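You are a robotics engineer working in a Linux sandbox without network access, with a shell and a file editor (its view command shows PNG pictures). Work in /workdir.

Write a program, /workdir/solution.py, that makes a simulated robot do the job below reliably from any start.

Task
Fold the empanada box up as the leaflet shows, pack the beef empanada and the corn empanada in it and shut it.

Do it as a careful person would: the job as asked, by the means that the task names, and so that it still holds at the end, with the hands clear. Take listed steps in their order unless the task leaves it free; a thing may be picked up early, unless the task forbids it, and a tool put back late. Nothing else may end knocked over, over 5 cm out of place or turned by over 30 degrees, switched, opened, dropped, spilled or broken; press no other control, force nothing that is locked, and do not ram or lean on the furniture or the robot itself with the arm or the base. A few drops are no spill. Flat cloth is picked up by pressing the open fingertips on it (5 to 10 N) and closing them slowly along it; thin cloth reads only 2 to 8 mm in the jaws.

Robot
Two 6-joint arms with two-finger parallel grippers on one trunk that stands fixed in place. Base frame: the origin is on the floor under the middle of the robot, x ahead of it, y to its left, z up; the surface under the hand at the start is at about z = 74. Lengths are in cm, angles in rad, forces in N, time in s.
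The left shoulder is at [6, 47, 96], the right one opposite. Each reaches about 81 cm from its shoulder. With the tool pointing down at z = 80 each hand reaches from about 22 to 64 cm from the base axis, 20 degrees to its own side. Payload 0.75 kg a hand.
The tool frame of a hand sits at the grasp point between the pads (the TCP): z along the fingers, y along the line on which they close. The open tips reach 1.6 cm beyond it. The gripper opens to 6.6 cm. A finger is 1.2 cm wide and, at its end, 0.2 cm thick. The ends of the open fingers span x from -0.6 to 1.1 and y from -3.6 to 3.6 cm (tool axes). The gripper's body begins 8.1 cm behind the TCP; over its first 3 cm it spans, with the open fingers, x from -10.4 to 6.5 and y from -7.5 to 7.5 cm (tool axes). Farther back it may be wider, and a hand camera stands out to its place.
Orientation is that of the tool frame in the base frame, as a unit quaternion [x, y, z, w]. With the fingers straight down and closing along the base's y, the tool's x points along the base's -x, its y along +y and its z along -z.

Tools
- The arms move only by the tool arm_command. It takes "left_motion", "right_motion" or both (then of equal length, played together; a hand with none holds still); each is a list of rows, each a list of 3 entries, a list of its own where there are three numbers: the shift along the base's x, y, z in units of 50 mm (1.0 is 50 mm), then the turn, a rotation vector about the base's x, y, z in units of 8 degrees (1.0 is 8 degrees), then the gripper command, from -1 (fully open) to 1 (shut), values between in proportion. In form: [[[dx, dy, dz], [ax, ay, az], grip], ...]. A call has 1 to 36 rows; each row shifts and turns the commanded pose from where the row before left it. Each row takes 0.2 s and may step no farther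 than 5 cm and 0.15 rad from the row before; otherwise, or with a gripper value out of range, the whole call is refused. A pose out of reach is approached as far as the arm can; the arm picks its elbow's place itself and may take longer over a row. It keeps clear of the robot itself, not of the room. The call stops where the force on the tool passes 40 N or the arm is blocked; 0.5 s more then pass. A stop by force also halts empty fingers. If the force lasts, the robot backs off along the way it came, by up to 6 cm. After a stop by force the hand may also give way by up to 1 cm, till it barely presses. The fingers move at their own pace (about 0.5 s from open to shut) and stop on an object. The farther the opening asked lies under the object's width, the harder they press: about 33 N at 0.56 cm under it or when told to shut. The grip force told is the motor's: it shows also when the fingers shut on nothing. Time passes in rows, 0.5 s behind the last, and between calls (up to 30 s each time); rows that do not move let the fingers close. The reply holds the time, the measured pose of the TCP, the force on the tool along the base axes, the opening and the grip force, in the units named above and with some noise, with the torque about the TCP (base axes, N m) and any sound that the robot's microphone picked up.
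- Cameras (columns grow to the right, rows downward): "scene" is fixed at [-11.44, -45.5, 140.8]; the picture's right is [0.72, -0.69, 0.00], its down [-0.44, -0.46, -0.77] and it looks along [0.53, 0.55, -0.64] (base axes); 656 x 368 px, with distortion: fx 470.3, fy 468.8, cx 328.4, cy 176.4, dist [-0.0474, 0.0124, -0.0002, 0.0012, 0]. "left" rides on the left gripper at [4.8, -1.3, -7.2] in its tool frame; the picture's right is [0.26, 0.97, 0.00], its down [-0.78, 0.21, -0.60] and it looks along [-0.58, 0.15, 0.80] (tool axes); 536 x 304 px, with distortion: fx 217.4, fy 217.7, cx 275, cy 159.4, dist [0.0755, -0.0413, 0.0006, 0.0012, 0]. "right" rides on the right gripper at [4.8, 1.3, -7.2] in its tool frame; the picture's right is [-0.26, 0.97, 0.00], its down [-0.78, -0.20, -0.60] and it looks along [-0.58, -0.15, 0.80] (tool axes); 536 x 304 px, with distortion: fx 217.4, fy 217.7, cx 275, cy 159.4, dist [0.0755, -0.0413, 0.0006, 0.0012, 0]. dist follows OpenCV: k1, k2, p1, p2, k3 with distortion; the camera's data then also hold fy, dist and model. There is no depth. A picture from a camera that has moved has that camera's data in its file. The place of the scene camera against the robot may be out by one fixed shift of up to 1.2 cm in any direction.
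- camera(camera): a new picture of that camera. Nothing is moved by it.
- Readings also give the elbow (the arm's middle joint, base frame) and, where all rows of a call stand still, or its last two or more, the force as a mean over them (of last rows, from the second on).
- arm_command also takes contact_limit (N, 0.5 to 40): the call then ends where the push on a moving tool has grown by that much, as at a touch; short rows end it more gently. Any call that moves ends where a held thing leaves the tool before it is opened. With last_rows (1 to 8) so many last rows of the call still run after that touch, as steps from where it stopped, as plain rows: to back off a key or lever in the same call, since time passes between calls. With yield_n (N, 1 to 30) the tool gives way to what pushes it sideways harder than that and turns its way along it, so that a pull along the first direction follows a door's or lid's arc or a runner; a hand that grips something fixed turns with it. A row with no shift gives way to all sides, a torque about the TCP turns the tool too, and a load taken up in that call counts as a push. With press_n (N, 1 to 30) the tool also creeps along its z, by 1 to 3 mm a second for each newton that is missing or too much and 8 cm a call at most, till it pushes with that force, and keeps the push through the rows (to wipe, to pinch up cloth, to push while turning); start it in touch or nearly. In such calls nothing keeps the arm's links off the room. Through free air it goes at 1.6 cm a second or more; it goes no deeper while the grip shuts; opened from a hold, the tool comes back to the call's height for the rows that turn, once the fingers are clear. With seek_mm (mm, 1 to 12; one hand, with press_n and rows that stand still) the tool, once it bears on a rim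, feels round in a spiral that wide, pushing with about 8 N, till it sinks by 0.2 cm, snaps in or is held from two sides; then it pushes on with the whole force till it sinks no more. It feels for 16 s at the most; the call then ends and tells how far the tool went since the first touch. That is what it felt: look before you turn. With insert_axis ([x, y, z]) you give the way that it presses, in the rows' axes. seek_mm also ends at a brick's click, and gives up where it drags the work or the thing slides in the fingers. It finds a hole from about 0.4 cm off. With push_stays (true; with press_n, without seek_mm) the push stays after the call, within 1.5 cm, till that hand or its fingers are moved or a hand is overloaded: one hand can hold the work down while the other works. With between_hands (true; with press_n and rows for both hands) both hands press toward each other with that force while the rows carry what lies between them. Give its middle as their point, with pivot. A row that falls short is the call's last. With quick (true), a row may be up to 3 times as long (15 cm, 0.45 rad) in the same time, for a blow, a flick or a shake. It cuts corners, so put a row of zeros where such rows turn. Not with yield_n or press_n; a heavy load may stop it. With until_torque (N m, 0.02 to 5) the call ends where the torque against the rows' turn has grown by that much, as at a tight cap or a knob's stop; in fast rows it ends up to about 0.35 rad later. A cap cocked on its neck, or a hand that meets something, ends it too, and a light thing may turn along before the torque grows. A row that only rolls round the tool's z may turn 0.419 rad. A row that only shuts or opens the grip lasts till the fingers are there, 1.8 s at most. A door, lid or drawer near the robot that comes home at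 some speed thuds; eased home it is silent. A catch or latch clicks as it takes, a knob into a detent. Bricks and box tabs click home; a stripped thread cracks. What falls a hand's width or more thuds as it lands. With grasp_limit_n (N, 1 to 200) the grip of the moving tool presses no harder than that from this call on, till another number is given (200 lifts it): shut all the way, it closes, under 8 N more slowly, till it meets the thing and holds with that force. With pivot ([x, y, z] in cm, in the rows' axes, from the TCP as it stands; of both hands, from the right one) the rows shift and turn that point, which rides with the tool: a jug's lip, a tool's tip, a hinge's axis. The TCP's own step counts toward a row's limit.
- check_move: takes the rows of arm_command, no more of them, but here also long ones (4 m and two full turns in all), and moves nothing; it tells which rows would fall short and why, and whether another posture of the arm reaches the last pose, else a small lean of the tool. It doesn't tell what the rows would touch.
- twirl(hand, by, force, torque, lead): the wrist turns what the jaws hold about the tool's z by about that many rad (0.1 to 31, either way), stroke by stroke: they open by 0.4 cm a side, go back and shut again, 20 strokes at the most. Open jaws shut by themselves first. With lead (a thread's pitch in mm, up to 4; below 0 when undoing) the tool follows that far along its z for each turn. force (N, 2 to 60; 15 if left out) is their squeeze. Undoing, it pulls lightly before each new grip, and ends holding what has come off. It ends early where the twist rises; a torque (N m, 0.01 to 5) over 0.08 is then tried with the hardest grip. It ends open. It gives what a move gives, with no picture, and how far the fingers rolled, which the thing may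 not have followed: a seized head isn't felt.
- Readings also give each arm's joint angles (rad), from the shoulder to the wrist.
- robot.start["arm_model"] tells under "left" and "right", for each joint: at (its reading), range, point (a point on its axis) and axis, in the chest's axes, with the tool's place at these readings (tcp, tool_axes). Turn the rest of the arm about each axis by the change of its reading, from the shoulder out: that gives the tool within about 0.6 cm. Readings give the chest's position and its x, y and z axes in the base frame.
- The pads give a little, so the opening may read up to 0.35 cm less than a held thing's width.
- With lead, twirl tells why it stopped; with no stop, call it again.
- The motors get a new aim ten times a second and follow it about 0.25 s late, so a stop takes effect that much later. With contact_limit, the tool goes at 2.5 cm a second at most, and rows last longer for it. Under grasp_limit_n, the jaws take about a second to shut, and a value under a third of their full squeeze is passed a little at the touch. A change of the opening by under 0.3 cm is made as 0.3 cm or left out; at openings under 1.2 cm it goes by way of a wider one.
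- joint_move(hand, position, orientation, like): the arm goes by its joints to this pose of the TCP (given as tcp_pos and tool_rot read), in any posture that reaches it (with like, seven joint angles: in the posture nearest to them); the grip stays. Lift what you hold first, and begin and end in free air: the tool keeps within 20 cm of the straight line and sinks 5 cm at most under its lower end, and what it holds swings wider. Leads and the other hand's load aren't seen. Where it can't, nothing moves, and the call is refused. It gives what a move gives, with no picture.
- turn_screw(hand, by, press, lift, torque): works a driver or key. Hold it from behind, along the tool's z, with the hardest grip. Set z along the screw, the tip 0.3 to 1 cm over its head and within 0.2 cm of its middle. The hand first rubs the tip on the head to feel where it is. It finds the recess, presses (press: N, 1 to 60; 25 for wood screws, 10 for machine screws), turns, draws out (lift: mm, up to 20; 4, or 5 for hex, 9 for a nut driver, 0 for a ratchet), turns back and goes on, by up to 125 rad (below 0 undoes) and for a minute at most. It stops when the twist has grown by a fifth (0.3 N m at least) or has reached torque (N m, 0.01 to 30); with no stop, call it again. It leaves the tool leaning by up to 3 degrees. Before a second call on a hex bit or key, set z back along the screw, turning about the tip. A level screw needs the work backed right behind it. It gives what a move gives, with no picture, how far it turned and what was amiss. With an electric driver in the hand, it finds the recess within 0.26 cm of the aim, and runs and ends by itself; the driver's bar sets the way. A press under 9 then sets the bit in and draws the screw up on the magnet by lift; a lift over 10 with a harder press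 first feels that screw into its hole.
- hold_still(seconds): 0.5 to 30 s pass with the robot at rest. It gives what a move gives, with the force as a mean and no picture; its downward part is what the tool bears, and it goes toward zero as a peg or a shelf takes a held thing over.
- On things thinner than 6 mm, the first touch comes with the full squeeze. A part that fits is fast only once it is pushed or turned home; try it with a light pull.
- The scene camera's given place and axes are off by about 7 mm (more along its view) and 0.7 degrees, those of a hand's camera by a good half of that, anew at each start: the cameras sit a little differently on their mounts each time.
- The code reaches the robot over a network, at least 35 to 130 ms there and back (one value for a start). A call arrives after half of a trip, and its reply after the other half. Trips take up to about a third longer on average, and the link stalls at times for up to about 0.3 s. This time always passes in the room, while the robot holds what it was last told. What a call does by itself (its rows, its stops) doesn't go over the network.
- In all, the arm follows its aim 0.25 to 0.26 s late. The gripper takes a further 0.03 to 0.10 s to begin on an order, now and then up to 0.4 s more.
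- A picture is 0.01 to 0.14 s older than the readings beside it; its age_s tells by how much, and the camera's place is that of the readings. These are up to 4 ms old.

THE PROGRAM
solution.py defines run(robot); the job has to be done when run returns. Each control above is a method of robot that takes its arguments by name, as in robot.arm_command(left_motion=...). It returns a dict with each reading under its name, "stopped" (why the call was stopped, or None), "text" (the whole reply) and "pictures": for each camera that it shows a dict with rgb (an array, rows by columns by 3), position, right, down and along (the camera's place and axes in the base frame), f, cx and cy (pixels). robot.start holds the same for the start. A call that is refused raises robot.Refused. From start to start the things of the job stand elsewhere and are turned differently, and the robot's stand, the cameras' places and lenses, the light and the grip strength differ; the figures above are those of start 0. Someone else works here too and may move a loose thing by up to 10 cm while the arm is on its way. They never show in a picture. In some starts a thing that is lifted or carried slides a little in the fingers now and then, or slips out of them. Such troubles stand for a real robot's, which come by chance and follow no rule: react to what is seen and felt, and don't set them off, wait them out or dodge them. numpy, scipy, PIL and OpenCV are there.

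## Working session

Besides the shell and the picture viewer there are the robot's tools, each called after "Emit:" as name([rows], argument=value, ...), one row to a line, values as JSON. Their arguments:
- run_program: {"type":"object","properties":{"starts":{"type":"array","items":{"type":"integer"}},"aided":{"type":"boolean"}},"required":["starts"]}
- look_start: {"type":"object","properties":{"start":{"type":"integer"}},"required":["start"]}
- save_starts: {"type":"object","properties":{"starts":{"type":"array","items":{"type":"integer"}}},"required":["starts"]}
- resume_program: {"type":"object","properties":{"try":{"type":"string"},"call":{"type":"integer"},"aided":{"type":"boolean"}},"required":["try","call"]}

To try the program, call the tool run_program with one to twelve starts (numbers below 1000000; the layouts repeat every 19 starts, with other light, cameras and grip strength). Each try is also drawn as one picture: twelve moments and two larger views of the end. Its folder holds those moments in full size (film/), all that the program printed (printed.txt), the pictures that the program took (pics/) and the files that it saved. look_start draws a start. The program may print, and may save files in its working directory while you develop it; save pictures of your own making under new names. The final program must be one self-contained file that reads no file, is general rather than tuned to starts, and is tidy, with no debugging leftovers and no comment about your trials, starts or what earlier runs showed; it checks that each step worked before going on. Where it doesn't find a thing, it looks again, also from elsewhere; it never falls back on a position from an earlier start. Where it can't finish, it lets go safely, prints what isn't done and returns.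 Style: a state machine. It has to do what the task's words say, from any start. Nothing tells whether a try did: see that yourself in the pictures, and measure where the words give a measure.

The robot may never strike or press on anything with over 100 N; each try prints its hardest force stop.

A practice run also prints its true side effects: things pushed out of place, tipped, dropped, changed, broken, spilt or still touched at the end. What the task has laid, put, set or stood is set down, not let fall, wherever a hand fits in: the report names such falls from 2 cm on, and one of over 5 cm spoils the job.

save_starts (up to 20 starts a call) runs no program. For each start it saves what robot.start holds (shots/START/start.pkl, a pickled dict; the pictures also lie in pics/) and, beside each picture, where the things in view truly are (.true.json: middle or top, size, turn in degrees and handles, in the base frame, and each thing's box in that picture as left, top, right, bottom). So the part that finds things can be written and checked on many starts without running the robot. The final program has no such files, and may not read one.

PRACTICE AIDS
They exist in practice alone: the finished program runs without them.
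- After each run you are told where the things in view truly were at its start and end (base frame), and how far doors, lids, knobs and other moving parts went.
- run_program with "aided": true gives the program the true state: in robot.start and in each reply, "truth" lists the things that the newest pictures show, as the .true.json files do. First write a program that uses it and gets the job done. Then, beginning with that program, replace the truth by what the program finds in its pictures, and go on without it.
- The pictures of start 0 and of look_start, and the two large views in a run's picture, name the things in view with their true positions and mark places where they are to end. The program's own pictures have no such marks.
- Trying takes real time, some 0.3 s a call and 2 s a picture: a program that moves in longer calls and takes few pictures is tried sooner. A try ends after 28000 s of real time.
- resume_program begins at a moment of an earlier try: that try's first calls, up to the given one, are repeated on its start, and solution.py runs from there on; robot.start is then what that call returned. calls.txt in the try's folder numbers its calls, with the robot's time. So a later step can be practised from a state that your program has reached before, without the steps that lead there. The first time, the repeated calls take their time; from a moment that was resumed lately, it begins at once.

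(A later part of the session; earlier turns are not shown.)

```bash
cd /workdir && cat src/i_pack.py src/j_main.py src/h_move.py
```

```text
# ---------------------------------------------------------------- packing

PASTRY_HALF, PASTRY_WAIST = vec(4.7, 2.2), 1.1
BOARD_TOP, FLOOR_TOP = 0.8, 2 * HALF
PASTRY_GRIP, CARRY_HEIGHT = 4.0, 6.6


def in_tray(rig, pose):
    return beyond_rectangle(pose, rig.belief.pose, vec(8.0, 7.5)) < 0


def support(rig, pose):
    """How high above the table a thing rests there."""
    if in_tray(rig, pose):
        return FLOOR_TOP
    return BOARD_TOP * (rig.room.board is not None and beyond_rectangle(pose, rig.room.board, BOARD_HALF) < 0)


def find_pastries(rig, view):
    """Poses (x, y, yaw) of the empanadas that a view shows, the browner one, which is the beef, first."""
    R, eye = rig.belief.camera(view)
    found = []
    for contour in cv2.findContours(view.pastry, cv2.RETR_EXTERNAL, cv2.CHAIN_APPROX_NONE)[0]:
        rays, height = view.rays(contour[:, 0], R), BOARD_TOP
        if len(rays) < 30 or rays[:, 2].max() > -0.2:
            continue
        for _ in range(2):
            rim = (eye + rays * (TABLE + height + PASTRY_WAIST - eye[2]) / rays[:, 2:])[:, :2]
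            moments = cv2.moments(cv2.convexHull(rim.astype(np.float32)))
            yaw = 0.5 * np.arctan2(2 * moments['mu11'], moments['mu20'] - moments['mu02'])
            axes = turn_z(yaw)[:2, :2]
            low, high = (rim @ axes).min(0), (rim @ axes).max(0)
            pose = vec(*axes @ (low + high) / 2, yaw)
            height = support(rig, pose)
        if (np.abs(high - low - 2 * PASTRY_HALF) < (2.4, 1.7)).all() and rig.room.inside_table(pose) > 0:
            inside = cv2.drawContours(np.zeros_like(view.pastry), [contour], 0, 1, -1) > 0
            found.append((np.median(view.pink[inside]), pose))
    return [pose for _, pose in sorted(found, key=lambda pair: -pair[0])]


def well_packed(rig, pose):
    """Whether an empanada lies in the tray clear of where the wings and the flap come down."""
    x, y, _ = rig.on_box(placed(pose, vec([[4.5, 0, 0], [-4.5, 0, 0], [0, 2.1, 0], [0, -2.1, 0]]))).T
    return np.abs(x).max() < 6.8 and y.min() > -5.8 and y.max() < 7.2


class Pack:
    """The right hand takes an empanada by its flanks and sets it down in one half of the tray.

    A way is the tool's lean along the empanada and across it, its side, and the empanada's place and turn in the tray.
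    """

    name, home, watched = 'empanada', Shut.home, None
    BESIDE, BEHIND = 3.2, 0.6

    def __init__(self, rig, pastry, halves):
        self.pastry, self.height = pastry, support(rig, pastry)
        ways = [(lean, roll, side, half, end) for lean in (0, 12, -12, 22, -22, 32, -32) for roll in (0, 8, -8, 15, -15)
                for side in (1, -1) for half in halves for end in (1, -1) if half * end * roll <= 0]
        picks, places = (Poses([tool_keys([(*pose(way, lift), TIP, OPEN) for lift in (0, 6)]) for way in ways])
                         for pose in (self.grip, self.place))
        origin, axes = self.frame()
        q = rig.belief.joints('right', origin + picks.p @ axes.T, axes @ picks.R, sag=False)
        balls, card = origin + picks.balls @ axes.T, cKDTree(standing_points(rig.belief.angles))
        body = np.minimum(rig.clearance(balls[:, :, BODY]), card.query(places.balls[:, :, BODY])[0]) - RADII[BODY]
        fingers = card.query(rig.on_box(balls))[0] - RADII
        self.ease = np.min([(joint_margin(q).min(1) + 0.01) / 0.07, body.min((1, 2)) / 2, fingers.min((1, 2)) + 0.7], 0)
        self.ways, self.places = ways, places
        self.liking = -vec([abs(way[0]) / 300 + abs(way[1]) / 30 for way in ways])

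    def grip(self, way, lift=0.0):
        """The fingertips' place and the tool's axes in the empanada's own frame."""
        lean, roll = rad(way[:2])
        return ((0.3 + 0.5 * abs(np.sin(lean)) + 2.1 * abs(np.sin(roll)) + lift) * UP,
                turn(roll * EX) @ tool_axes(leaning(EX, way[0]), way[2] * EY))

    def place(self, way, lift=0.0):
        point, R = self.grip(way, lift)
        return point + vec(way[3] * self.BESIDE, self.BEHIND, FLOOR_TOP), turn_z(way[4] * np.pi / 2) @ R

    def stance(self, rig, pose, least=0.0):
        """The best (score, hand, way, no hold) with the box at `pose`; None if all score under `least`."""
        ways = np.flatnonzero(self.ease > least)
        if len(ways) == 0 or abs(wrap(pose[2])) > rad(65):
            return None
        score = np.minimum(np.minimum(self.ease[ways], 1), self.places.comfort(rig, 'right', pose, among=ways))
        best = np.where(score > least, score + self.liking[ways], -np.inf).argmax()
        return (score[best], 'right', self.ways[ways[best]], None) if score[best] > least else None

    def frame(self):
        origin, axes = on_table(self.pastry)
        return origin + self.height * UP, axes

    def take(self, rig, arm, way):
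        """Look at the empanada from just above, and grip it gently."""
        (origin, axes), (point, R) = self.frame(), self.grip(way)
        rig.travel(arm, origin + axes @ (point - R @ (TIP + vec(-2, 0, 9))), axes @ R)
        seen = [pose for pose in find_pastries(rig, rig.view(arm.hand)) if norm((pose - self.pastry)[:2]) < 3]
        if not seen or abs(wrap(2 * (seen[0][2] - self.pastry[2]))) > 0.8:
            raise Moved('the empanada is not where it was')
        self.pastry = vec(*seen[0][:2], self.pastry[2] + wrap(2 * (seen[0][2] - self.pastry[2])) / 2)
        path = Path(arm, *self.frame()).to(*self.grip(way, 5), TIP)
        rig.play(path.to(*self.grip(way, abs(way[1]) / 45), step=0.8))
        rig.squeeze = PASTRY_GRIP
        rig.play(Path(arm, *self.frame()).to(*self.grip(way), gap=0, rows=3).to(rows=7))
        self.check_hold(arm)
        rig.play(Path(arm, *self.frame()).to(*self.grip(way, CARRY_HEIGHT - self.height), step=0.8), holding=True)

    @staticmethod
    def check_hold(arm):
        if not 2.5 < arm.opening < 5.8:
            raise Trouble('the empanada is not in the fingers')

    def swing(self, rig, arm, way, frame, point, R):
        """Carry the empanada to a pose in a frame, its underside all the way just higher than the walls."""
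        goal = rig.belief.joints(arm.hand, frame[0] + frame[1] @ (point - R @ TIP), frame[1] @ R)
        point, R = self.grip(way)
        underside, path = (ring(PASTRY_HALF, 2) - point) @ R + TIP, Path(arm)
        for q in np.linspace(arm.aim_q, goal, 3 + int(np.abs((goal - arm.aim_q) * [28, 28, 22, 12, 12, 10]).max()))[1:]:
            p, R = rig.belief.tool(arm.hand, q)
            path.put(p + R @ TIP + (TABLE + CARRY_HEIGHT - (p + underside @ R.T)[:, 2].min()) * UP, R)
        rig.play(path.to(rows=2), holding=True)
        self.check_hold(arm)

    def set_down(self, rig, arm, way, frame, pose):
        path = Path(arm, *frame).to(*pose(way, 6)).to(*pose(way, 0.8), step=0.8)
        rig.play(path.to(*pose(way, -0.1), step=0.3).to(rows=2), holding=True)
        rig.play(Path(arm).to(gap=min(arm.opening + 1.2, OPEN), rows=4))
        rig.play(Path(arm, *frame).to(*pose(way, 7), step=1.0).to(gap=OPEN))
        rig.squeeze = FULL_SQUEEZE

    def run(self, rig, hand, way, hold):
        arm = rig.arms[hand]
        park(rig, rig.arms[OTHER[hand]])
        self.take(rig, arm, way)
        try:
            self.swing(rig, arm, way, on_table(rig.belief.pose), *self.place(way, CARRY_HEIGHT - FLOOR_TOP))
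            check_box(rig, arm)
        except Trouble:
            self.check_hold(arm)
            self.swing(rig, arm, way, self.frame(), *self.grip(way, CARRY_HEIGHT - self.height))
            self.set_down(rig, arm, way, self.frame(), self.grip)
            raise
        self.set_down(rig, arm, way, on_table(rig.belief.pose), self.place)


# ---------------------------------------------------------------- the job, state by state

class GiveUp(Exception):
    """A step has failed too often."""


def let_go(rig):
    """Take the load off both hands, open them, and draw them back out of the box."""
    for arm in sorted(rig.arms.values(), key=lambda arm: arm.push[2], reverse=True):
        gap = min(max(arm.gap, arm.opening + 2.0), OPEN) if arm.opening > 0.08 else arm.gap
        for way in (-arm.aim()[1][:, 2], UP) if norm(arm.aim()[0] - PARKED[arm.hand]) > 3 else ():
            try:
                rig.play(Path(arm).to(gap=gap, push=ZERO, rows=3).by(6 * way, step=1.0))
                break
            except Trouble:
                continue
    rig.squeeze = FULL_SQUEEZE
    for _ in range(2):
        for arm in rig.arms.values():
            try:
                park(rig, arm)
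            except Trouble:
                continue


class Packer:
    """The state machine. Each state does one piece of work, or finds that none is left, and names the next state."""

    WORK = {'survey': 'find the box', 'sides': 'fold up the sides', 'ears': 'fold in the ears',
            'front': 'lock the front wall', 'lid': 'lift the lid', 'wings': 'fold the wings',
            'flap': 'fold the flap', 'back': 'raise the back wall', 'pack': 'pack the empanadas', 'shut': 'shut the box'}
    MOST_TRIES, MOST_TROUBLES, GOOD_ENOUGH = 5, 8, 0.55

    def __init__(self, robot):
        self.rig, self.state = Rig(robot), 'survey'
        self.tries, self.troubles, self.started = Counter(), Counter(), set()
        self.doubtful, self.packed = None, []

    def run(self):
        while self.state != 'done':
            try:
                self.state = self.step()
            except (Trouble, GiveUp, self.rig.robot.Refused) as trouble:
                print(f'{self.state}: {trouble}')
                let_go(self.rig)
                self.troubles[self.state] += 1
                if isinstance(trouble, GiveUp) or self.troubles[self.state] >= self.MOST_TROUBLES:
                    left = list(self.WORK)[list(self.WORK).index(self.state):]
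                    print('Not done:', ', '.join(self.WORK[state] for state in left))
                    return
                self.doubtful = (self.doubtful or []) if self.state != 'survey' else None
                self.rig.wary = not isinstance(trouble, Moved)
        park(self.rig, *self.rig.arms.values())
        print('The box is folded, packed and shut.')

    def step(self):
        self.look_again()
        return getattr(self, self.state)()

    def look_again(self):
        """Look at the box, if anything has happened to it since the last look."""
        if self.doubtful is not None:
            before = self.rig.belief.pose
            inspect(self.rig, self.doubtful)
            self.rig.wary |= norm(self.rig.belief.pose - before) > 1.5
            self.doubtful = None

    def short_of(self, name, degrees):
        """Whether a hinge is still short of an angle; a little less will do after each try."""
        return self.rig.belief.angle(name) < degrees - 3 * self.tries[name]

    def choose(self, jobs, also=None):
        """The job that is easiest now, with its stance; first moves the box if none is easy enough."""
        rig = self.rig

        def best(pose, least=0.0):
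            options = [(*stance, job) for job in jobs for stance in [job.stance(rig, pose, least)] if stance]
            return max(options, key=lambda option: option[0], default=(0,))

        def suits(pose, least):
            score = best(pose, least)[0]
            return min(score, 0.5 + 0.5 * (also.stance(rig, pose) or (0,))[0]) if score and also else score

        for _ in range(3):
            score = best(rig.belief.pose)[0]
            move = score < self.GOOD_ENOUGH and plan_move(rig, suits, score + 0.15 * (score > 0), jobs[0].home)
            if not move:
                break
            self.doubtful = []
            move_box(rig, *move)
            self.look_again()
        score, *stance = best(rig.belief.pose)
        if not score:
            raise Trouble(f'the hands cannot get at the {jobs[0].name}')
        return stance

    def do(self, *jobs, also=None):
        *stance, job = self.choose(jobs, also)
        if self.tries[job.name] >= self.MOST_TRIES:
            raise GiveUp(f'the {job.name} does not come right')
        try:
            job.run(self.rig, *stance)
        except NoWay:
            self.rig.dead_ends.append((job.name, *stance[:2], self.rig.belief.pose))
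            raise
        finally:
            self.doubtful = job.watched
        self.tries[job.name] += 1
        self.rig.wary = True
        self.look_again()
        return job

    def survey(self):
        survey(self.rig)
        return 'sides'

    def sides(self):
        angles = self.rig.belief.angles
        jobs = [Fold('side' + end, angles) for end in '+-' if end in self.started and self.short_of('side' + end, 77)]
        jobs += [SideStart(ear + end, angles) for end in '+-' if end not in self.started
                 for ear in ('back ear', 'front ear')]
        if not jobs:
            self.tries -= Counter({name: self.MOST_TRIES for name in NAMES if 'ear' in name})
            return 'ears'
        job = self.do(*jobs)
        if isinstance(job, SideStart):
            self.started.add(job.name[-1])
        elif self.rig.belief.angle(job.name) < 20:
            self.started.remove(job.name[-1])
        return 'sides'

    def ears(self):
        jobs = [Ear(ear + end, self.rig.belief.angles) for ear, least in (('front ear', 62), ('back ear', 81))
                for end in '+-' if self.short_of(ear + end, least)]
        if not jobs:
            return 'front'
        self.do(*jobs)
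        return 'ears'

    def front(self):
        if self.rig.belief.angle('front') > 78 and self.rig.belief.angle('inner') > 80:
            return 'lid'
        self.do(FrontRoll(self.rig.belief.angles))
        return 'front'

    def lid(self):
        if self.rig.belief.angle('back') + self.rig.belief.angle('lid') > 30:
            return 'wings'
        self.do(LidLift(self.rig.belief.angles))
        return 'lid'

    def wings(self):
        jobs = [(WingTwist if self.rig.belief.angle(name) < 55 else WingPinch)(name, self.rig.belief.angles)
                for name in ('wing+', 'wing-') if self.short_of(name, 96)]
        if not jobs:
            return 'flap'
        self.do(*jobs)
        return 'wings'

    def flap(self):
        self.do(FlapTwist(self.rig.belief.angles))
        return 'flap' if self.short_of('back', 12) else 'back'

    def back(self):
        self.do(BackWall(self.rig.belief.angles))
        return 'back' if self.short_of('back', 30) else 'pack'

    def loose_pastry(self):
        """An empanada that is not in the tray yet."""
        rig = self.rig
        board = [] if rig.room.board is None else [rig.room.board]
        for spot in (*board, *LOOKOUTS['right'], rig.belief.pose - (0, 12, 0)):
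            view = look_down(rig, rig.right, spot)
            if board:
                pose, score = locate_board(rig.belief, [view], board[0], (12, 12, 0.5))
                rig.room.board = pose if score > 0.55 else rig.room.board
            for pose in find_pastries(rig, view):
                if not in_tray(rig, pose):
                    return pose
        raise Trouble('no empanada was found')

    def pack(self):
        rig = self.rig
        if self.tries['empanada'] or self.troubles['pack']:
            view = look_down(rig, rig.right, rig.belief.pose)
            self.packed = [pose for pose in find_pastries(rig, view) if in_tray(rig, pose)]
        good = [pose for pose in self.packed if well_packed(rig, pose)]
        if len(good) == 2:
            return 'shut'
        askew = [pose for pose in self.packed if not well_packed(rig, pose)]
        pastry = askew[0] if askew else self.loose_pastry()
        taken = [np.sign(rig.on_box(vec(*pose[:2], TABLE))[0]) for pose in good + askew[1:]]
        job = Pack(rig, pastry, [half for half in (1, -1) if half not in taken])
        if askew and not job.stance(rig, rig.belief.pose):
            if len(self.packed) == 2:
                return 'shut'
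            job = Pack(rig, self.loose_pastry(), [-np.sign(rig.on_box(vec(*pastry[:2], TABLE))[0])])
        self.do(job, also=Shut(rig.belief.angles))
        return 'pack'

    def shut(self):
        self.do(Shut(self.rig.belief.angles))
        back, lid = self.rig.belief.angle('back'), self.rig.belief.angle('lid')
        return 'done' if back > 76 and back + lid > 173 else 'shut'


def run(robot):
    Packer(robot).run()


# ---------------------------------------------------------------- moving the box about

CENTROID = vec([[0, 6.4, 0]])
TRUNK_RADIUS, DRAG_FORCE = 17.0, 20.0


class Handle:
    """A way to take the box along: pressing on a flat panel, or gripping a standing side."""

    def __init__(self, hand, point, R, pivot, pressed, cost):
        self.hand, self.point, self.R, self.pivot, self.pressed, self.cost = hand, point, R, pivot, pressed, cost

    def clear_of(self, standing):
        balls = hand_balls(self.point + np.outer((0, 5), UP) - self.R @ self.pivot, self.R, OPEN)[:, BODY]
        return (cKDTree(standing).query(balls)[0] - RADII[BODY]).min() > 1

    def usable(self, rig, poses):
        """At which box poses the arm reaches this handle and keeps clear of the room."""
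        p = placed(poses, (self.point - self.R @ self.pivot)[None])[:, 0]
        R = turn_z(poses[:, 2]) @ self.R
        good = joint_margin(rig.belief.joints(self.hand, p, R, sag=False)) > 0.07
        balls = hand_balls(p[good], R[good], OPEN if self.pressed else 3.0)
        good[good] = ((rig.room.clearance(balls) - RADII).min(1) > 1.2) & (rig.room.inside_table(p[good]) > 4)
        return good


def handles(angles):
    found = []
    for name in ('side+', 'side-'):
        if abs(deg(angles[INDEX[name]]) - 90) < 40:
            found += [Handle(hand, vec(HINGE[INDEX[name], 0], y, 1.8), tool_axes(leaning(EY, lean), side * EX), TIP,
                             False, abs(lean) / 3 + (hand == 'right') * 3)
                      for hand in SIGN for y in (3.5, -3.5) for lean in (0, 25, -25) for side in (1, -1)]
    standing = standing_points(angles)
    if found:
        return [handle for handle in found if handle.clear_of(standing)]
    holds = holds_on(lying_flat(angles, ('floor', 'back', 'lid', 'front', 'side+', 'side-')), standing)
    return [Handle('left', hold.spot, hold.R, hold.pivot, True, hold.lean / 3 + norm(hold.spot - CENTROID) / 2)
            for hold in holds[::7] if 0 < hold.lean < 30]


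class Chart:
    """A grid of box poses round the present one, and which of them are free."""

    def __init__(self, rig, turning):
        self.rig, here = rig, rig.belief.pose
        poses = pose_grid(here, (30, 40, 3.7 * turning), (1.5, 2.0, rad(10)))
        poses = poses[np.abs(poses[:, 0, 0, 0] - 40) < 19][:, np.abs(poses[0, :, 0, 1] - 16) < 31]
        self.shape, self.poses = poses.shape[:3], poses.reshape(-1, 3)
        self.start = norm(self.poses - here, axis=1).argmin()
        card = card_points(rig.belief.angles)[0][:len(EDGE_POINT[::2]):3]
        points = placed(self.poses, card)
        self.room = np.min([rig.room.flat_clearance(points[:, card[:, 2] < 4]).min(1),
                            rig.room.clearance(points[:, card[:, 2] > 3]).min(1, initial=99),
                            norm(points[..., :2], axis=-1).min(1) - TRUNK_RADIUS,
                            rig.room.inside_table(placed(self.poses, CENTROID))[:, 0] - 4], 0)
        self.free = self.room > min(1.2, self.room[self.start] - 0.1)
        index = np.arange(len(self.poses)).reshape(self.shape)
        links = [(index[tuple(slice(max(0, -k), n - max(0, k)) for k, n in zip(step, self.shape))].ravel(),
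                  index[tuple(slice(max(0, k), n - max(0, -k)) for k, n in zip(step, self.shape))].ravel())
                 for step in np.argwhere(np.ones((3, 3, 3)))[:13] - 1]
        self.a, self.b = np.concatenate(links, 1)
        self.length = (norm((self.poses[self.a] - self.poses[self.b]) * [1, 1, 12], axis=1)
                       * (1 + 0.5 * np.clip(4 - self.room[self.a], 0, 4)))

    def costs(self, handle):
        """How far it is to each pose by this handle, and from which pose each is reached."""
        usable = self.free.copy()
        usable[usable] = handle.usable(self.rig, self.poses[usable])
        both = usable[self.a] & usable[self.b]
        graph = coo_matrix((self.length[both], (self.a[both], self.b[both])), (len(usable),) * 2)
        return dijkstra(graph, directed=False, indices=self.start, return_predecessors=True)


def plan_move(rig, suits, least, home):
    """A handle and a route to a pose that `suits` (a scoring function) better than `least`; None if there is none."""
    here = rig.belief.pose
    ways = [handle for handle in handles(rig.belief.angles) if handle.usable(rig, here[None])[0]]
    if not ways:
        return None
    ways = sorted(ways, key=lambda handle: handle.cost)[:14]
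    chart = Chart(rig, not ways[0].pressed)
    costs, parents = (np.array(part) for part in zip(*(chart.costs(handle) for handle in ways)))
    costs += vec([handle.cost for handle in ways])[:, None]
    away = chart.poses - home
    price = (costs.min(0) / 500 + norm(away[:, :2], axis=1) / 100 + np.abs(wrap(away[:, 2])) / 5
             + np.clip(3 - chart.room, 0, 3) / 10)
    best, value = None, -np.inf
    for k in np.argsort(price)[:min(2500, np.isfinite(price).sum())]:
        if 1 - price[k] <= value:
            break
        score = suits(chart.poses[k], max(least, value + price[k]))
        if score > least and score - price[k] > value:
            best, value = k, score - price[k]
    if best is None or best == chart.start:
        return None
    way, route = costs[:, best].argmin(), [best]
    while route[-1] != chart.start:
        route.append(parents[way, route[-1]])
    return ways[way], chart.poses[route[::-1]]


def move_box(rig, handle, route):
    arm, high = rig.arms[handle.hand], 3.5 if handle.pressed else 5.5
    rig.approach(arm, handle.point + high * UP, handle.R, handle.pivot, OPEN)
    check_box(rig, arm)
    if handle.pressed:
        rig.play(rig.path(arm).to(handle.point + 0.6 * UP).to(handle.point, push=-DRAG_FORCE * UP, rows=3))
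    else:
        rig.play(rig.path(arm).to(handle.point + 4 * UP, gap=4.0).to(handle.point, step=1.2).to(gap=0, rows=3))
        if not arm.holds_card():
            raise Trouble('the side is not in the fingers')
    route = route + np.linspace(1, 0, len(route))[:, None] * (rig.belief.pose - route[0])
    for _ in range(2):
        route[1:-1] = (route[:-2] + 2 * route[1:-1] + route[2:]) / 4
    path = Path(arm)
    for before, pose in zip(route, route[1:]):
        origin, axes = on_table(pose)
        push = handle.pressed * DRAG_FORCE * (0.22 * unit((pose - before) * [1, 1, 0]) - UP)
        path.to(origin + axes @ handle.point, axes @ handle.R, push=push, step=1.4)
    path.to(push=-0.7 * handle.pressed * DRAG_FORCE * UP, rows=3)
    rig.play(path, holding=not handle.pressed)
    rig.belief.expect_box(*route[-1], 1.0, 0.05)
    path = rig.path(arm) if handle.pressed else rig.path(arm).to(gap=3.0, rows=3)
    rig.play(path.by(high * UP, push=ZERO, rows=3).to(gap=OPEN))
```

```bash
cd /workdir && cat src/f_steps.py
```

```text
# ---------------------------------------------------------------- folding

TRAY_FLAT = ('floor', 'front', 'top', 'inner', 'back')
CREASING = 20
LIFTED_FLAP = (1, 32)  # lifting the lid leaves its flap straight or buckled


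def with_angle(angles, name, degrees):
    return np.where(np.arange(COUNT) == INDEX[name], rad(degrees), angles)


def with_stand(angles, back, slope):
    """The angles with the back wall at one angle and the lid at a slope against the table."""
    return with_angle(with_angle(angles, 'back', back), 'lid', slope - back)


def lying_flat(angles, names):
    """Those of these panels that lie on the table."""
    return [name for name in names if np.abs(angles[MOVED_BY[INDEX[name]]]).sum() < rad(6)]


class EdgeLift(Job):
    """Carries a flat panel's edge up on a leaning fingertip."""

    PUSH, CARRY, STRAIGHTEN = 9.0, 40, 0

    def __init__(self, name, width, places, leans, skews=(0, -30, 30)):
        i = INDEX[name]
        self.name, self.width, self.hinge, self.out, self.axis = name, width, HINGE[i], OUT[i], AXIS[i]
        self.ways = [(place, skew, side, lean) for place in places for skew in skews for side in (1, -1)
                     for lean in leans]

    def like(self, way):
        return -abs(way[1]) / 150 - way[3] / 150

    def load(self, way, spots):
        return self.PUSH * np.abs((spots - self.hinge) @ self.axis - way[0])

    def tool(self, way):
        """The tool's axes, and the leading corner of its lower fingertip."""
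        _, skew, side, lean = way[:4]
        out = turn_z(rad(skew)) @ self.out
        R = tool_axes(leaning(-out, lean), side * out)
        return R, finger(side) - 0.5 * EX * np.sign(np.round(R[:, 0] @ self.out, 3))

    def at(self, way, out, height):
        return self.hinge + way[0] * self.axis + out * self.out + (height - HALF) * UP

    def along(self, degrees):
        return np.cos(rad(degrees)) * self.out + np.sin(rad(degrees)) * UP

    def on(self, way, degrees, radius, under=0.0):
        return self.hinge + way[0] * self.axis + radius * self.along(degrees) - under * self.along(degrees + 90)

    def hover(self, way):
        R, pivot = self.tool(way)
        return self.at(way, self.width + 0.7, 4.0), R, pivot, OPEN

    def touch_down(self, rig, arm, way):
        """Set the fingertip on the table outside the edge; returns the height that it reads there."""
        R, pivot = self.tool(way)
        landing = self.at(way, self.width + 0.6, 0)
        rig.play(rig.path(arm).to(landing + 0.7 * UP, R, pivot, OPEN).to(landing, push=-4 * UP, step=0.25).to(rows=1))
        return rig.on_box(arm.point(pivot))[2] * UP

    def lift_edge(self, rig, arm, holder, way):
        """Press on the edge and carry it up far enough to leave a lasting bend; returns the table's level."""
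        level = self.touch_down(rig, arm, way)
        path = rig.path(arm).to(self.at(way, self.width, 0) + level, push=-self.PUSH * self.out - 2 * UP, rows=6)
        for height in np.concatenate([np.arange(1, 7) * 0.07, np.arange(0.7, rad(self.CARRY) * self.width, 0.35)]):
            degrees = deg(height / self.width)
            R = self.tool((*way[:3], way[3] - np.interp(degrees, (8, 30), (0, self.STRAIGHTEN))))[0]
            path.put(self.on(way, degrees, self.width, HALF) + level, R, push=-self.PUSH * self.along(degrees)
                     + min(self.PUSH / 4, 6 * height - 2) * self.along(degrees + 90))
        rig.play(path, rig.path(holder).to(rows=2).to(push=(self.PUSH - 5) * self.out - HOLD_FORCE * UP, rows=4))
        return level

    def let_down(self, rig, arm, holder, way):
        rig.play(rig.path(arm).to(self.on(way, 0.6 * self.CARRY, self.width + 0.6), push=ZERO, rows=4)
                 .to(self.at(way, self.width + 0.9, 0.5), self.tool(way)[0], step=1.0),
                 rig.path(holder).to(push=-HOLD_FORCE * UP, rows=4))


class SideStart(EdgeLift):
    """Gets a side off the table: lifts the tip of one of its ears, grips that and pulls the side up by it."""

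    PUSH, CARRY, RAISE = 7.0, 45, 42

    def __init__(self, ear, angles):
        super().__init__(ear, WIDTH[INDEX[ear]], (0,), (14, 26), (0, -25, 25))
        self.ways = [(*way, slant) for way in self.ways for slant in (0, 14, 28)]
        self.side = PARENT[INDEX[ear]]
        self.outcome = {NAMES[self.side]: 11, ear: 9}
        panels = ('floor', 'back', 'lid') if 'back' in ear else ('floor', 'front')
        self.prepare(holds_on(panels, standing_points(angles, with_angle(angles, NAMES[self.side], self.RAISE))))

    def like(self, way):
        return super().like(way) - way[4] / 200

    def load(self, way, spots):
        return np.maximum(super().load(way, spots), np.interp(spots @ self.out, (-7, 5, 11, 14), (144, 0, 30, 75)))

    def grip(self, way, raised=0.0):
        """The fingertips' place and the tool's axes on the ear, with the side at this angle."""
        slope, swing = 90 - max(way[3], 33), turn(rad(raised) * AXIS[self.side])
        fingers = -np.cos(rad(way[4])) * self.along(slope) - np.sin(rad(way[4])) * OUT[self.side]
        return (HINGE[self.side] + swing @ (self.on(way, slope, 2.6) - HINGE[self.side]),
                swing @ tool_axes(fingers, -way[2] * self.along(slope + 90)))

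    def flatten(self, way, out, height):
        return self.at(way, out, height) - 0.8 * OUT[self.side], self.tool(way)[0], TIP, 0

    def keys(self, way):
        (R, pivot), (point, axes) = self.tool(way), self.grip(way, 15)
        return tool_keys([(self.at(way, self.width + 1, 0), R, pivot, OPEN), (self.on(way, self.CARRY, self.width), R, pivot, OPEN),
                          *((*self.grip(way, raised), TIP, 3) for raised in np.linspace(0, self.RAISE, 4)),
                          (point - 4.5 * axes[:, 2], axes, TIP, 3), self.flatten(way, 3.7, 0.35)])

    def perform(self, rig, arm, holder, way):
        for attempt in range(4):
            if attempt or rig.belief.angle(self.name) < 12:
                self.lift_edge(rig, arm, holder, way)
                self.let_down(rig, arm, holder, way)
            point, R = self.grip(way)
            path = rig.path(arm).to(self.at(way, self.width + 0.9, 0.5), R, finger(way[2]))
            path.to(self.at(way, self.width - 0.9, 0.55), rows=3).to(point, pivot=TIP, gap=4.0, rows=3)
            rig.play(path.to(gap=0, rows=4).to(rows=2))
            if arm.holds_card():
                break
            rig.play(rig.path(arm).to(gap=OPEN, rows=2).to(*self.hover(way)))
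        else:
            raise Trouble('the ear did not come up')
        path = rig.path(arm)
        for raised in (*np.linspace(5, self.RAISE, 7), self.RAISE, self.RAISE, 30, 22, 15):
            point, R = self.grip(way, raised)
            tangent = unit(np.cross(AXIS[self.side], point - HINGE[self.side]))
            path.put(point, R, push=min(4.5, raised / 3) * tangent)
        rig.play(path)
        path = rig.path(arm).to(gap=3.0, push=ZERO, rows=3).by(-4.5 * R[:, 2])
        path.to(*self.flatten(way, 2.8, 5)).to(*self.flatten(way, 3.0, 1.6), step=1.2)
        rig.play(path.to(*self.flatten(way, 3.7, 0.35), push=-7 * UP, rows=4).to(rows=2))
        rig.wait(CREASING / 2)
        rig.play(rig.path(arm).by(4 * UP, push=ZERO))


class Fold(EdgeLift):
    """Gets a finger under a side that has been started and folds it over, so that it springs back to upright."""

    OVER = 136

    def __init__(self, name, angles):
        super().__init__(name, WIDTH[INDEX[name]], (-5.7, 0, 5.7), (22,))
        self.outcome, self.watched = {name: 82}, [name]
        self.bent_end = np.sign(angles[INDEX['back ear' + name[-1]]] - angles[INDEX['front ear' + name[-1]]])
        self.prepare(holds_on(lying_flat(angles, ('floor', 'front', 'back', 'lid')),
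                              standing_points(*(with_angle(angles, name, a) for a in (30, 90, self.OVER)))))

    def load(self, way, spots):
        y, pushed = spots[:, 1], self.at(way, 0, 0)[1]
        tipping = np.select([y > 12.15, y > 7.65, y < -7.65], [12.15 - pushed, 7.65 - pushed, pushed + 7.65])
        pinning_ear = (y * self.bent_end > 1) & (y < 13)
        return np.max([0.7 * super().load(way, spots), 10 * tipping, 100 * pinning_ear], 0)

    def keys(self, way):
        R, pivot = self.tool(way)
        points = (self.at(way, self.width + 0.8, 0), self.on(way, 70, self.width + 2),
                  self.on(way, self.OVER, self.width - 1, 0.3))
        return [(point - R @ pivot, R, OPEN) for point in points]

    def perform(self, rig, arm, holder, way):
        level = self.touch_down(rig, arm, way)
        radius = self.width - 1.1

        def sweep(path, angles):
            for degrees in angles:
                path.put(self.on(way, degrees, radius + np.interp(degrees, (15, 60), (0.6, 0)), 0.2), path.R,
                         push=(2 + 8 * (degrees / 176)**2) * self.along(degrees + 90))
            return path

        path = rig.path(arm).to(self.at(way, self.width - 0.5, 0) + level, push=-3 * self.out - 1.5 * UP, rows=5)
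        rig.play(sweep(path, [7, 12, *np.linspace(19, self.OVER, 14)]).to(rows=2))
        rig.wait(CREASING)
        path = sweep(rig.path(arm), np.linspace(self.OVER - 10, 100, 4))
        rig.play(path.to(self.on(way, 65, radius + 0.5, 0.3), push=ZERO, rows=3).by(4 * UP))


class Twist(Job):
    """Grips a panel that stands free and twists it round its crease.

    The fingertips go to `spot` of the flat blank; they point along `down`, slanted toward the crease.
    The closing jaws themselves bend the panel as far as FROM.
    """

    FROM, LOOSE = 0, 3.0

    def __init__(self, name, angles, spot, down, slants, holds):
        self.name, self.angles, self.spot, self.down = name, angles, vec(*spot, HALF), down
        self.outcome, self.watched = {name: 0.59 * self.OVER}, [name]
        self.now = max(deg(angles[INDEX[name]]), self.FROM)
        self.sweep = (self.now, (self.now + self.OVER) / 2, 0.6 * self.OVER, self.OVER)
        self.ways = [(slant, side) for slant in slants for side in (1, -1)]
        self.prepare(holds_on(lying_flat(angles, holds), standing_points(*map(self.state, self.sweep))))

    def state(self, degrees):
        return with_angle(self.angles, self.name, degrees)

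    def like(self, way):
        return -abs(way[0] - self.ways[0][0]) / 100

    def load(self, way, spots):
        return 2 * norm(spots - self.grip(way, 90)[0], axis=1)

    def grip(self, way, degrees):
        """The fingertips' place and the tool's axes with the panel at this angle."""
        (slant, side), i = way, INDEX[self.name]
        R, t = panel_frames(self.state(degrees))
        fingers = np.cos(rad(slant)) * self.down - np.sin(rad(slant)) * OUT[i]
        return R[i] @ self.spot + t[i], R[i] @ tool_axes(fingers, side * UP)

    def hover(self, way):
        point, R = self.grip(way, self.now)
        return point - 5 * R[:, 2], R, TIP, OPEN

    def keys(self, way):
        grips = [self.hover(way)[:2], *(self.grip(way, a) for a in self.sweep), self.leave(way)]
        return [(point - R @ TIP, R, 3) for point, R in grips]

    def leave(self, way):
        point, R = self.grip(way, 0.6 * self.OVER)
        return point - 5 * R[:, 2], R

    def perform(self, rig, arm, holder, way):
        def turning(start, end):
            path = rig.path(arm)
            for degrees in np.linspace(start, end, 2 + int(abs(end - start) / 7))[1:]:
                path.put(*self.grip(way, degrees))
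            return path

        point, R = self.grip(way, self.now)
        rig.play(rig.path(arm).to(point - 3.5 * R[:, 2], R, TIP).to(point, step=1.2).to(gap=0, rows=5).to(rows=2))
        if not arm.holds_card():
            raise Trouble(f'the {self.name} is not in the fingers')
        rig.play(turning(self.now, self.OVER), holding=True)
        rig.wait(CREASING)
        rig.play(turning(self.OVER, 0.6 * self.OVER).to(gap=self.LOOSE, rows=4).to(*self.leave(way), step=1.5))


class Ear(Twist):
    """Folds an ear of a standing side in: a front one to spring against its wall, a back one to stand square."""

    def __init__(self, name, angles):
        self.OVER, high, out = (122, 1.9, 2.9) if 'front' in name else (150, 2.7, 3.7)
        i, side = INDEX[name], PARENT[INDEX[name]]
        spot = HINGE[side] + HINGE[i, 1] * EY + high * OUT[side] + out * OUT[i]
        super().__init__(name, with_angle(angles, NAMES[side], 87), spot[:2], -OUT[side], (0, 15, -15),
                         TRAY_FLAT + ('lid',))


class WingTwist(Twist):
    """Bends a wing of the raised lid."""

    FROM, OVER = 32, 128

    def __init__(self, name, angles):
        super().__init__(name, angles, (9.2 * OUT[INDEX[name], 0], 22.3), -EY, (45, 33, 57), ('floor',))
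        self.watched.append('lid')


class FlapTwist(Job):
    """Grips the flap of the raised lid, bends it, and draws the back wall up by it.

    A stop is the back wall's angle, the lid's slope and the flap's angle; the hand rests at every other one.
    """

    STOPS = ((0, 25, 65), (0, 14, 100), (0, 50, 35), (78, 85, 22), (40, 76, 28))

    name, outcome, watched = 'flap', {'back': 24, 'lid': 39, 'flap': 34}, ('back', 'lid')

    def __init__(self, angles):
        self.angles = angles
        back, lid, flap = deg(angles[[INDEX['back'], INDEX['lid'], INDEX['flap']]])
        self.stops = vec((back, back + lid, min(max(flap, 25), 45)), *self.STOPS)
        self.ways = [(slant, side) for slant in (0, 18, -18) for side in (1, -1)]
        self.prepare(holds_on(['floor'], standing_points(*map(self.state, self.stops))))

    def state(self, stop):
        return with_angle(with_stand(self.angles, *stop[:2]), 'flap', stop[2])

    def like(self, way):
        return -abs(way[0]) / 100

    def load(self, way, spots):
        return 2 * norm(spots - self.grip(way, self.STOPS[1])[0], axis=1)

    def grip(self, way, stop, off=0.0):
        R, t = (part[INDEX['flap']] for part in panel_frames(self.state(stop)))
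        tool = R @ tool_axes(turn_z(rad(way[0])) @ -EY, way[1] * UP)
        return R @ vec(0, 27.8, HALF) + t - off * tool[:, 2], tool, TIP

    def hover(self, way):
        return *self.grip(way, self.stops[0], 5), OPEN

    def keys(self, way):
        grips = [self.hover(way)[:3], *(self.grip(way, stop) for stop in self.stops), self.grip(way, self.stops[-1], 3.6)]
        return [(point - R @ pivot, R, 3) for point, R, pivot in grips]

    def perform(self, rig, arm, holder, way):
        rig.play(rig.path(arm).to(*self.grip(way, self.stops[0]), step=1.2).to(gap=0, rows=5).to(rows=2))
        if not arm.holds_card():
            raise Trouble('the flap is not in the fingers')
        for number, (start, end) in enumerate(zip(self.stops, self.stops[1:])):
            path = rig.path(arm)
            for stop in np.linspace(start, end, 2 + int(np.abs(end - start).max() / 6))[1:]:
                path.to(*self.grip(way, stop))
            rig.play(path, holding=True)
            if number % 2:
                rig.wait(CREASING / 2)
        rig.play(rig.path(arm).to(gap=OPEN, rows=4).to(*self.grip(way, self.stops[-1], 3.6), step=1.5))


class WingPinch(Job):
    """Folds a bent wing right over and pinches it flat on the lid, so that it springs back past upright.

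    A stop tells where the fingertip behind the lid goes: how far inside the crease, how far behind the lid and how
    far up along it; then the tool's roll round the crease, the jaws' gap, and by how much the lid is raised.
    """

    ENTER = ((1.8, 1.2, 9.5, 30, OPEN, 0), (2.0, 1.0, 0, 30, OPEN, 0), (2.0, 1.0, 0, 30, OPEN, 6))
    CLOSE = ((3.0, 0.55, 0, 46, 5.9, 6), (3.0, 0.45, 0, 37, 4.9, 6), (3.0, 0.35, 0, 27, 4.1, 6),
             (3.0, 0.2, 0, 15, 3.2, 6), (3.0, 0.1, 0, 4, 2.2, 6), (3.0, 0.1, 0, 0, 0, 6))
    LEAVE = ((3.0, 0.1, 0, 0, 5.0, 0), (3.0, 0.1, 10, 0, 5.0, 0))

    def __init__(self, name, angles):
        self.name, self.angles, self.ways = name, angles, (1, -1)
        self.outcome, self.watched = {name: 102}, (name, 'lid')
        self.prepare(holds_on(['floor'], standing_points(angles, self.raised(6))))

    def raised(self, degrees):
        return with_angle(self.angles, 'lid', deg(self.angles[INDEX['lid']]) + degrees)

    def load(self, way, spots):
        return 2 * norm(spots - self.pose(way, self.CLOSE[-1])[0], axis=1)

    def pose(self, side, stop):
        (inside, behind, higher, roll, gap, raised), i = stop, INDEX[self.name]
        R, t = (part[INDEX['lid']] for part in panel_frames(self.raised(raised)))
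        point = vec(HINGE[i, 0], 21.9 + higher, -behind) - inside * OUT[i]
        gap = gap * (gap > 2)
        return R @ point + t, R @ turn(-rad(roll) * AXIS[i]) @ tool_axes(-EY, side * UP), finger(-side, gap), gap

    def hover(self, way):
        return self.pose(way, self.ENTER[0])

    def keys(self, way):
        return tool_keys(self.pose(way, stop) for stop in self.ENTER + self.CLOSE + self.LEAVE)

    def follow(self, rig, arm, way, stops):
        path = rig.path(arm)
        for start, end in zip(stops, stops[1:]):
            for stop in np.linspace(start, end, 5)[1:]:
                path.to(*self.pose(way, stop), step=1.2)
        return path

    def perform(self, rig, arm, holder, way):
        rig.play(self.follow(rig, arm, way, self.ENTER))
        rig.play(self.follow(rig, arm, way, self.ENTER[-1:] + self.CLOSE))
        rig.wait(3)
        rig.play(self.follow(rig, arm, way, self.CLOSE[-1:] + self.LEAVE))


class Backing:
    """Shut fingers that stand against the front wall. A stop is their tips' y and z and the tool's lean."""

    entry, gap, force = vec(0, -2, 3), 0, 0

    def __init__(self, roll, stops):
        self.roll, self.lean = roll, 20 * (roll % 180 > 0)
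        self.spot, self.R, self.pivot, _ = self.pose(*stops[0])
        self.keys = tool_keys(self.pose(*stop) for stop in stops)

    def pose(self, y, z, lean):
        R = tool_axes(leaning(EY, lean), EX) @ turn_z(rad(self.roll))
        return vec(0, y, z), R, TIP + np.sign(R[1]) * (np.abs(R[1]) > 0.2) * (0.5, 0.2, 0), 0


class FromBehind(Job):
    """One hand backs the front wall; the other's upper finger makes a stroke from behind the lid.

    A stop of the stroke is that fingertip's y and z, the tool's lean and the jaws' gap.
    """

    ways, watched, home, close_looks = (1, -1), ('lid', 'back'), vec(35, 9, 0), False

    def __init__(self, stops, backing):
        self.stops = stops
        self.prepare([Backing(roll, backing) for roll in (0, 180, 45, -45, 90, -90)])

    def load(self, way, spots):
        return np.zeros(len(spots))

    def behind(self, side, y, z, lean, gap=OPEN):
        return vec(0, y, z), tool_axes(leaning(-EY, lean), side * UP), finger(side, gap + 0.4), gap

    def hover(self, way):
        return self.behind(way, *self.stops[0])

    def keys(self, way):
        return tool_keys(self.behind(way, *stop) for stop in self.stops)

    def stroke(self, path, way, stops, **options):
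        for stop in stops:
            path.to(*self.behind(way, *stop), **options)
        return path


class BackWall(FromBehind):
    """Shut fingers go in under the back wall and push it upright; it springs back half way."""

    name, outcome = 'back', {'back': 39, 'lid': 39}
    RAISE = ((10.4, 1.7, 40, 0), (9.3, 2.8, 37, 0), (8.2, 3.6, 35, 0))

    def __init__(self, angles):
        clear = standing_points(angles)[:, 1].max() + 2
        super().__init__(((clear + 1.5, 9, 36, 0), (clear, 1.2, 42, 0), (12.2, 0.9, 42, 0), *self.RAISE), [(-7.6, 3.8, 40)])

    def perform(self, rig, arm, holder, way):
        rig.play(self.stroke(rig.path(arm), way, self.stops[1:3], step=0.9))
        rig.play(self.stroke(rig.path(arm), way, self.RAISE, push=-4 * EY, step=0.4).to(rows=6),
                 rig.path(holder).to(push=3 * EY, rows=4))
        path = self.stroke(rig.path(arm), way, [(13.5, 2.5, 38, 0)], push=ZERO, step=0.6)
        rig.play(path.to(*self.hover(way), step=1.5), rig.path(holder).to(push=ZERO, rows=4))


class Shut(FromBehind):
    """Strokes the lid over, tucks the flap in with the hand that backed the front wall, and presses the lid home.

    The stroke begins low, so that the back wall is up before the wings pass the ears. It ends with the lower finger
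    behind the back wall. The tucking fingers draw back from under the flap while the lid is pressed on them.
    """

    name, outcome = 'shutting', {'back': 88, 'lid': 94, 'flap': 86}
    STROKE = ((13.0, 4.7, 33), (10.6, 4.9, 33), (8.6, 5.5, 33), (6.8, 6.0, 33), (4.5, 6.2, 33), (2.4, 6.0, 33))
    GIVING, PRESSING, LOWER, HOME = (2.1, 6.6, 35), (1.8, 5.9, 25), (1.8, 5.4, 25), (1.4, 4.7, 15)
    READY, TUCKED = (-10.8, 5.3, 24), (-6.0, 5.3, 24)

    def __init__(self, angles):
        clear = max(standing_points(angles)[:, 1].max() + 3, 15)
        super().__init__(((clear, 9, 35), *self.STROKE, self.LOWER, self.HOME), [(-8.0, 2.2, 40), self.READY, self.TUCKED])

    def perform(self, rig, arm, holder, way):
        ready, tucked = self.taken.pose(*self.READY), self.taken.pose(*self.TUCKED)
        rig.play(self.stroke(rig.path(arm), way, self.STROKE, step=0.5))
        rig.play(rig.path(holder).by(-3 * EY).to(*ready, step=1.0))
        rig.play(rig.path(holder).to(*tucked, push=3 * EY, rows=14),
                 self.stroke(rig.path(arm).to(rows=3), way, [self.GIVING], push=-2 * EY, rows=9))
        rig.play(self.stroke(rig.path(arm), way, [self.PRESSING], push=-2 * EY - 4 * UP, step=0.25))
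        rig.play(rig.path(holder).to(*ready, push=ZERO, step=0.4),
                 self.stroke(rig.path(arm), way, [self.LOWER], push=-4 * UP, rows=4))
        rig.play(self.stroke(rig.path(arm), way, [self.HOME], step=0.25))
        rig.wait(CREASING)
        rig.play(rig.path(arm).by(vec(0, 2, 4.5), push=ZERO, rows=8))


class LidLift(EdgeLift):
    """Lifts the lid by the flap's edge and creases it, so that it stands up."""

    PUSH, CARRY, OVER = 5.0, 32, 110
    outcome, watched = {'lid': 52}, ('lid', 'back', 'flap')

    def __init__(self, angles):
        super().__init__('lid', 17.88, (-3.5, 0, 3.5), (22,), (0,))
        self.prepare(holds_on(['floor'], standing_points(angles, with_angle(angles, 'lid', self.OVER))))

    def under(self, way, degrees):
        radius, lean = np.interp(degrees, (self.CARRY, 55, self.OVER), (self.width, 16.2, 15.6)), np.interp(degrees, (self.CARRY, 55), (22, 40))
        return (self.on(way, degrees, radius, HALF), *self.tool((*way[:3], lean)))

    def keys(self, way):
        stops = [(self.at(way, self.width + 1, 0), *self.tool(way)), *(self.under(way, a) for a in (10, 21, 32, 55, 80, self.OVER))]
        R, pivot = stops[-1][1:]
        stops += [(self.on(way, 36, 15.8, HALF) - back * R[:, 2], R, pivot) for back in (0, 6)]
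        return tool_keys((*stop, OPEN) for stop in stops)

    def perform(self, rig, arm, holder, way):
        self.lift_edge(rig, arm, holder, way)
        path = rig.path(arm)
        for degrees in (36, 40, 45, 50, 55):
            path.to(*self.under(way, degrees), push=-np.interp(degrees, (32, 55), (4, 0)) * self.along(degrees))
        rig.play(path, rig.path(holder).to(push=-HOLD_FORCE * UP, rows=4))
        path = rig.path(arm)
        for degrees in np.linspace(60, self.OVER, 11):
            path.to(*self.under(way, degrees))
        rig.play(path)
        rig.wait(CREASING)
        path = rig.path(arm)
        for degrees in np.linspace(self.OVER - 5, 36, 16):
            path.to(self.on(way, degrees, 15.8, HALF))
        rig.play(path.to(rows=3).by(-6 * path.R[:, 2]))


class FrontRoll(EdgeLift):
    """Creases the wall's top, raises the front wall, curls the inner wall over the ears and pinches it home."""

    PUSH, CARRY, STRAIGHTEN = 7.0, 62, 24
    CREASED = {'front': 12, 'top': 72}
    SPRUNG = {'front': 48, 'top': 66, 'inner': 30}
    LATCHED = {'front': 89, 'top': 84, 'inner': 96, 'side+': 89, 'side-': 89, 'front ear+': 90, 'front ear-': 90}
    watched = ('front', 'top', 'inner')
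    # the outer fingertip's way: how far inside the front crease and how high, and the tool's lean
    RISE = ((-6.2, 0.3, 38), (-3.8, 0.4, 38), (-3.3, 1.9, 38), (-2.0, 3.1, 40), (-0.1, 3.4, 42))
    # the inner wall's slopes; it is let up in between, so that the ears slip back against the front wall
    CURL = ((148, 160, 168, 175), (165, 158, 158), (168, 176, 182), (170, 162, 162), (172, 180, 186), (192, 200),
            (208, 218, 228, 236, 242))
    PINCH, SHUT_WALL = vec(0, -7.3, 0.55), 1.25

    def __init__(self, angles):
        super().__init__('top', 5.02, (0,), (22,), (0,))
        front, top = deg(angles[[INDEX['front'], INDEX['top']]])
        self.creased = front > 25 or (front > 8 and top > 40)
        self.rise = self.RISE[2 * int(front > 25):]
        self.prepare(holds_from_behind(standing_points(angles)))

    def load(self, way, spots):
        return np.maximum(super().load(way, spots), 10 + 14 * spots[:, 1])

    def axes(self, way, lean):
        return tool_axes(leaning(EY, lean), way[2] * self.out)

    def stop(self, way, inside, height, lean):
        return vec(0, HINGE[INDEX['front'], 1] + inside, height), self.axes(way, lean), finger(way[2]), OPEN

    def curl(self, way, slope):
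        """The inner fingertip near the inner wall's edge, with that wall at a slope and the outer tip on the front."""
        radius, lean = np.interp(slope, (200, 245), (3.5, 3.9)), np.interp(slope, (150, 180, 220), (42, 21, 0))
        tip = vec(0, -6.97, 4.68) + radius * self.along(slope) + HALF * self.along(slope - 90)
        gap = (tip[1] + 7.85) / np.cos(rad(lean))
        return tip, self.axes(way, lean), finger(-way[2], gap), gap

    def grip(self, way, raised):
        """The fingertips' place and the tool's axes on the inner wall, with the front wall at this angle."""
        corner = HINGE[INDEX['front']] + WIDTH[INDEX['front']] * self.along(raised)
        return corner + 2.8 * self.along(98), self.axes(way, -8)

    def hover(self, way):
        if not self.creased:
            return super().hover(way)
        point, R, pivot, gap = self.stop(way, *self.rise[0])
        return point - 5 * R[:, 2], R, pivot, gap

    def keys(self, way):
        stops = [self.hover(way), *(self.stop(way, *stop) for stop in self.rise[::2]), self.curl(way, 245)]
        if not self.creased:
            stops += [(self.at(way, self.width + 1, 0), *self.tool(way), OPEN), (*self.grip(way, 42), TIP, OPEN)]
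        return tool_keys(stops)

    def crease_top(self, rig, arm, holder, way):
        level = self.lift_edge(rig, arm, holder, way)
        path = rig.path(arm).to(self.at(way, 0.8, 3.4) + level, push=-4 * self.out, step=0.5)
        rig.play(path.to(self.at(way, -1.8, 3.2) + level, step=0.5).to(rows=1),
                 rig.path(holder).to(push=-HOLD_FORCE * UP, rows=4))
        rig.wait(CREASING)
        path = rig.path(arm).to(self.at(way, 0.6, 3.2) + level, push=ZERO, step=1.0)
        rig.play(path.to(*self.grip(way, 3), TIP, 4.0, rows=3).to(gap=0, rows=4).to(rows=2))
        if not arm.holds_card():
            raise Trouble('the inner wall is not in the fingers')
        rig.belief.expect_angles(self.CREASED)
        path = rig.path(arm)
        for raised in (8, 14, 20, 27, 34, 42, 42, 42, 42, 34, 25):
            path.put(*self.grip(way, raised), push=3 * UP)
        rig.play(path)
        point, R, pivot, _ = self.stop(way, *self.RISE[0])
        rig.play(rig.path(arm).to(gap=OPEN, push=ZERO, rows=4).to(point + vec(0, -1, 3), R, pivot))
        return level

    def perform(self, rig, arm, holder, way):
        level, clicks = ZERO if self.creased else self.crease_top(rig, arm, holder, way), rig.clicks
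        rig.belief.expect_angles(self.SPRUNG)
        path = rig.path(arm)
        for stop in self.rise:
            point, R, pivot, gap = self.stop(way, *stop)
            push = 3.5 * unit(np.cross(self.axis, point - HINGE[INDEX['front']])) * (stop != self.rise[0])
            path.to(point + level, R, pivot, gap, push, step=0.7, rows=3)
        rig.play(path)
        for slopes in self.CURL:
            path = rig.path(arm)
            for slope in slopes:
                point, R, pivot, gap = self.curl(way, slope)
                push = vec(0, np.interp(slope, (160, 190), (3.5, 1.5)), -np.interp(slope, (160, 185, 200, 246), (0, 3, 7, 3)))
                path.to(point + level, R, pivot, gap, push, rows=3)
            rig.play(path)
        rig.play(rig.path(arm).to(vec(0, -7.9, self.PINCH[2]) + level, pivot=finger(way[2], 3.3), gap=3.3, push=EY, rows=5))
        for lean in (0, 4, -5) * 4:
            rig.play(rig.path(arm).to(self.PINCH + level, self.axes(way, lean), TIP, 0, rows=4).to(rows=2))
            if rig.clicks > clicks:
                break
        pinched = arm.opening < self.SHUT_WALL
        rig.play(rig.path(arm).to(self.PINCH + level + 0.4 * UP, self.axes(way, 0), gap=3.0, push=ZERO, rows=3))
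        if pinched or rig.clicks > clicks:
            rig.belief.expect_angles(self.LATCHED, 0.5)
            self.watched = ['front']
        rig.play(rig.path(arm).to(vec(0, -8.3, 1.2), pivot=finger(way[2]), gap=OPEN, rows=4).by(6 * UP, step=1.5))
```

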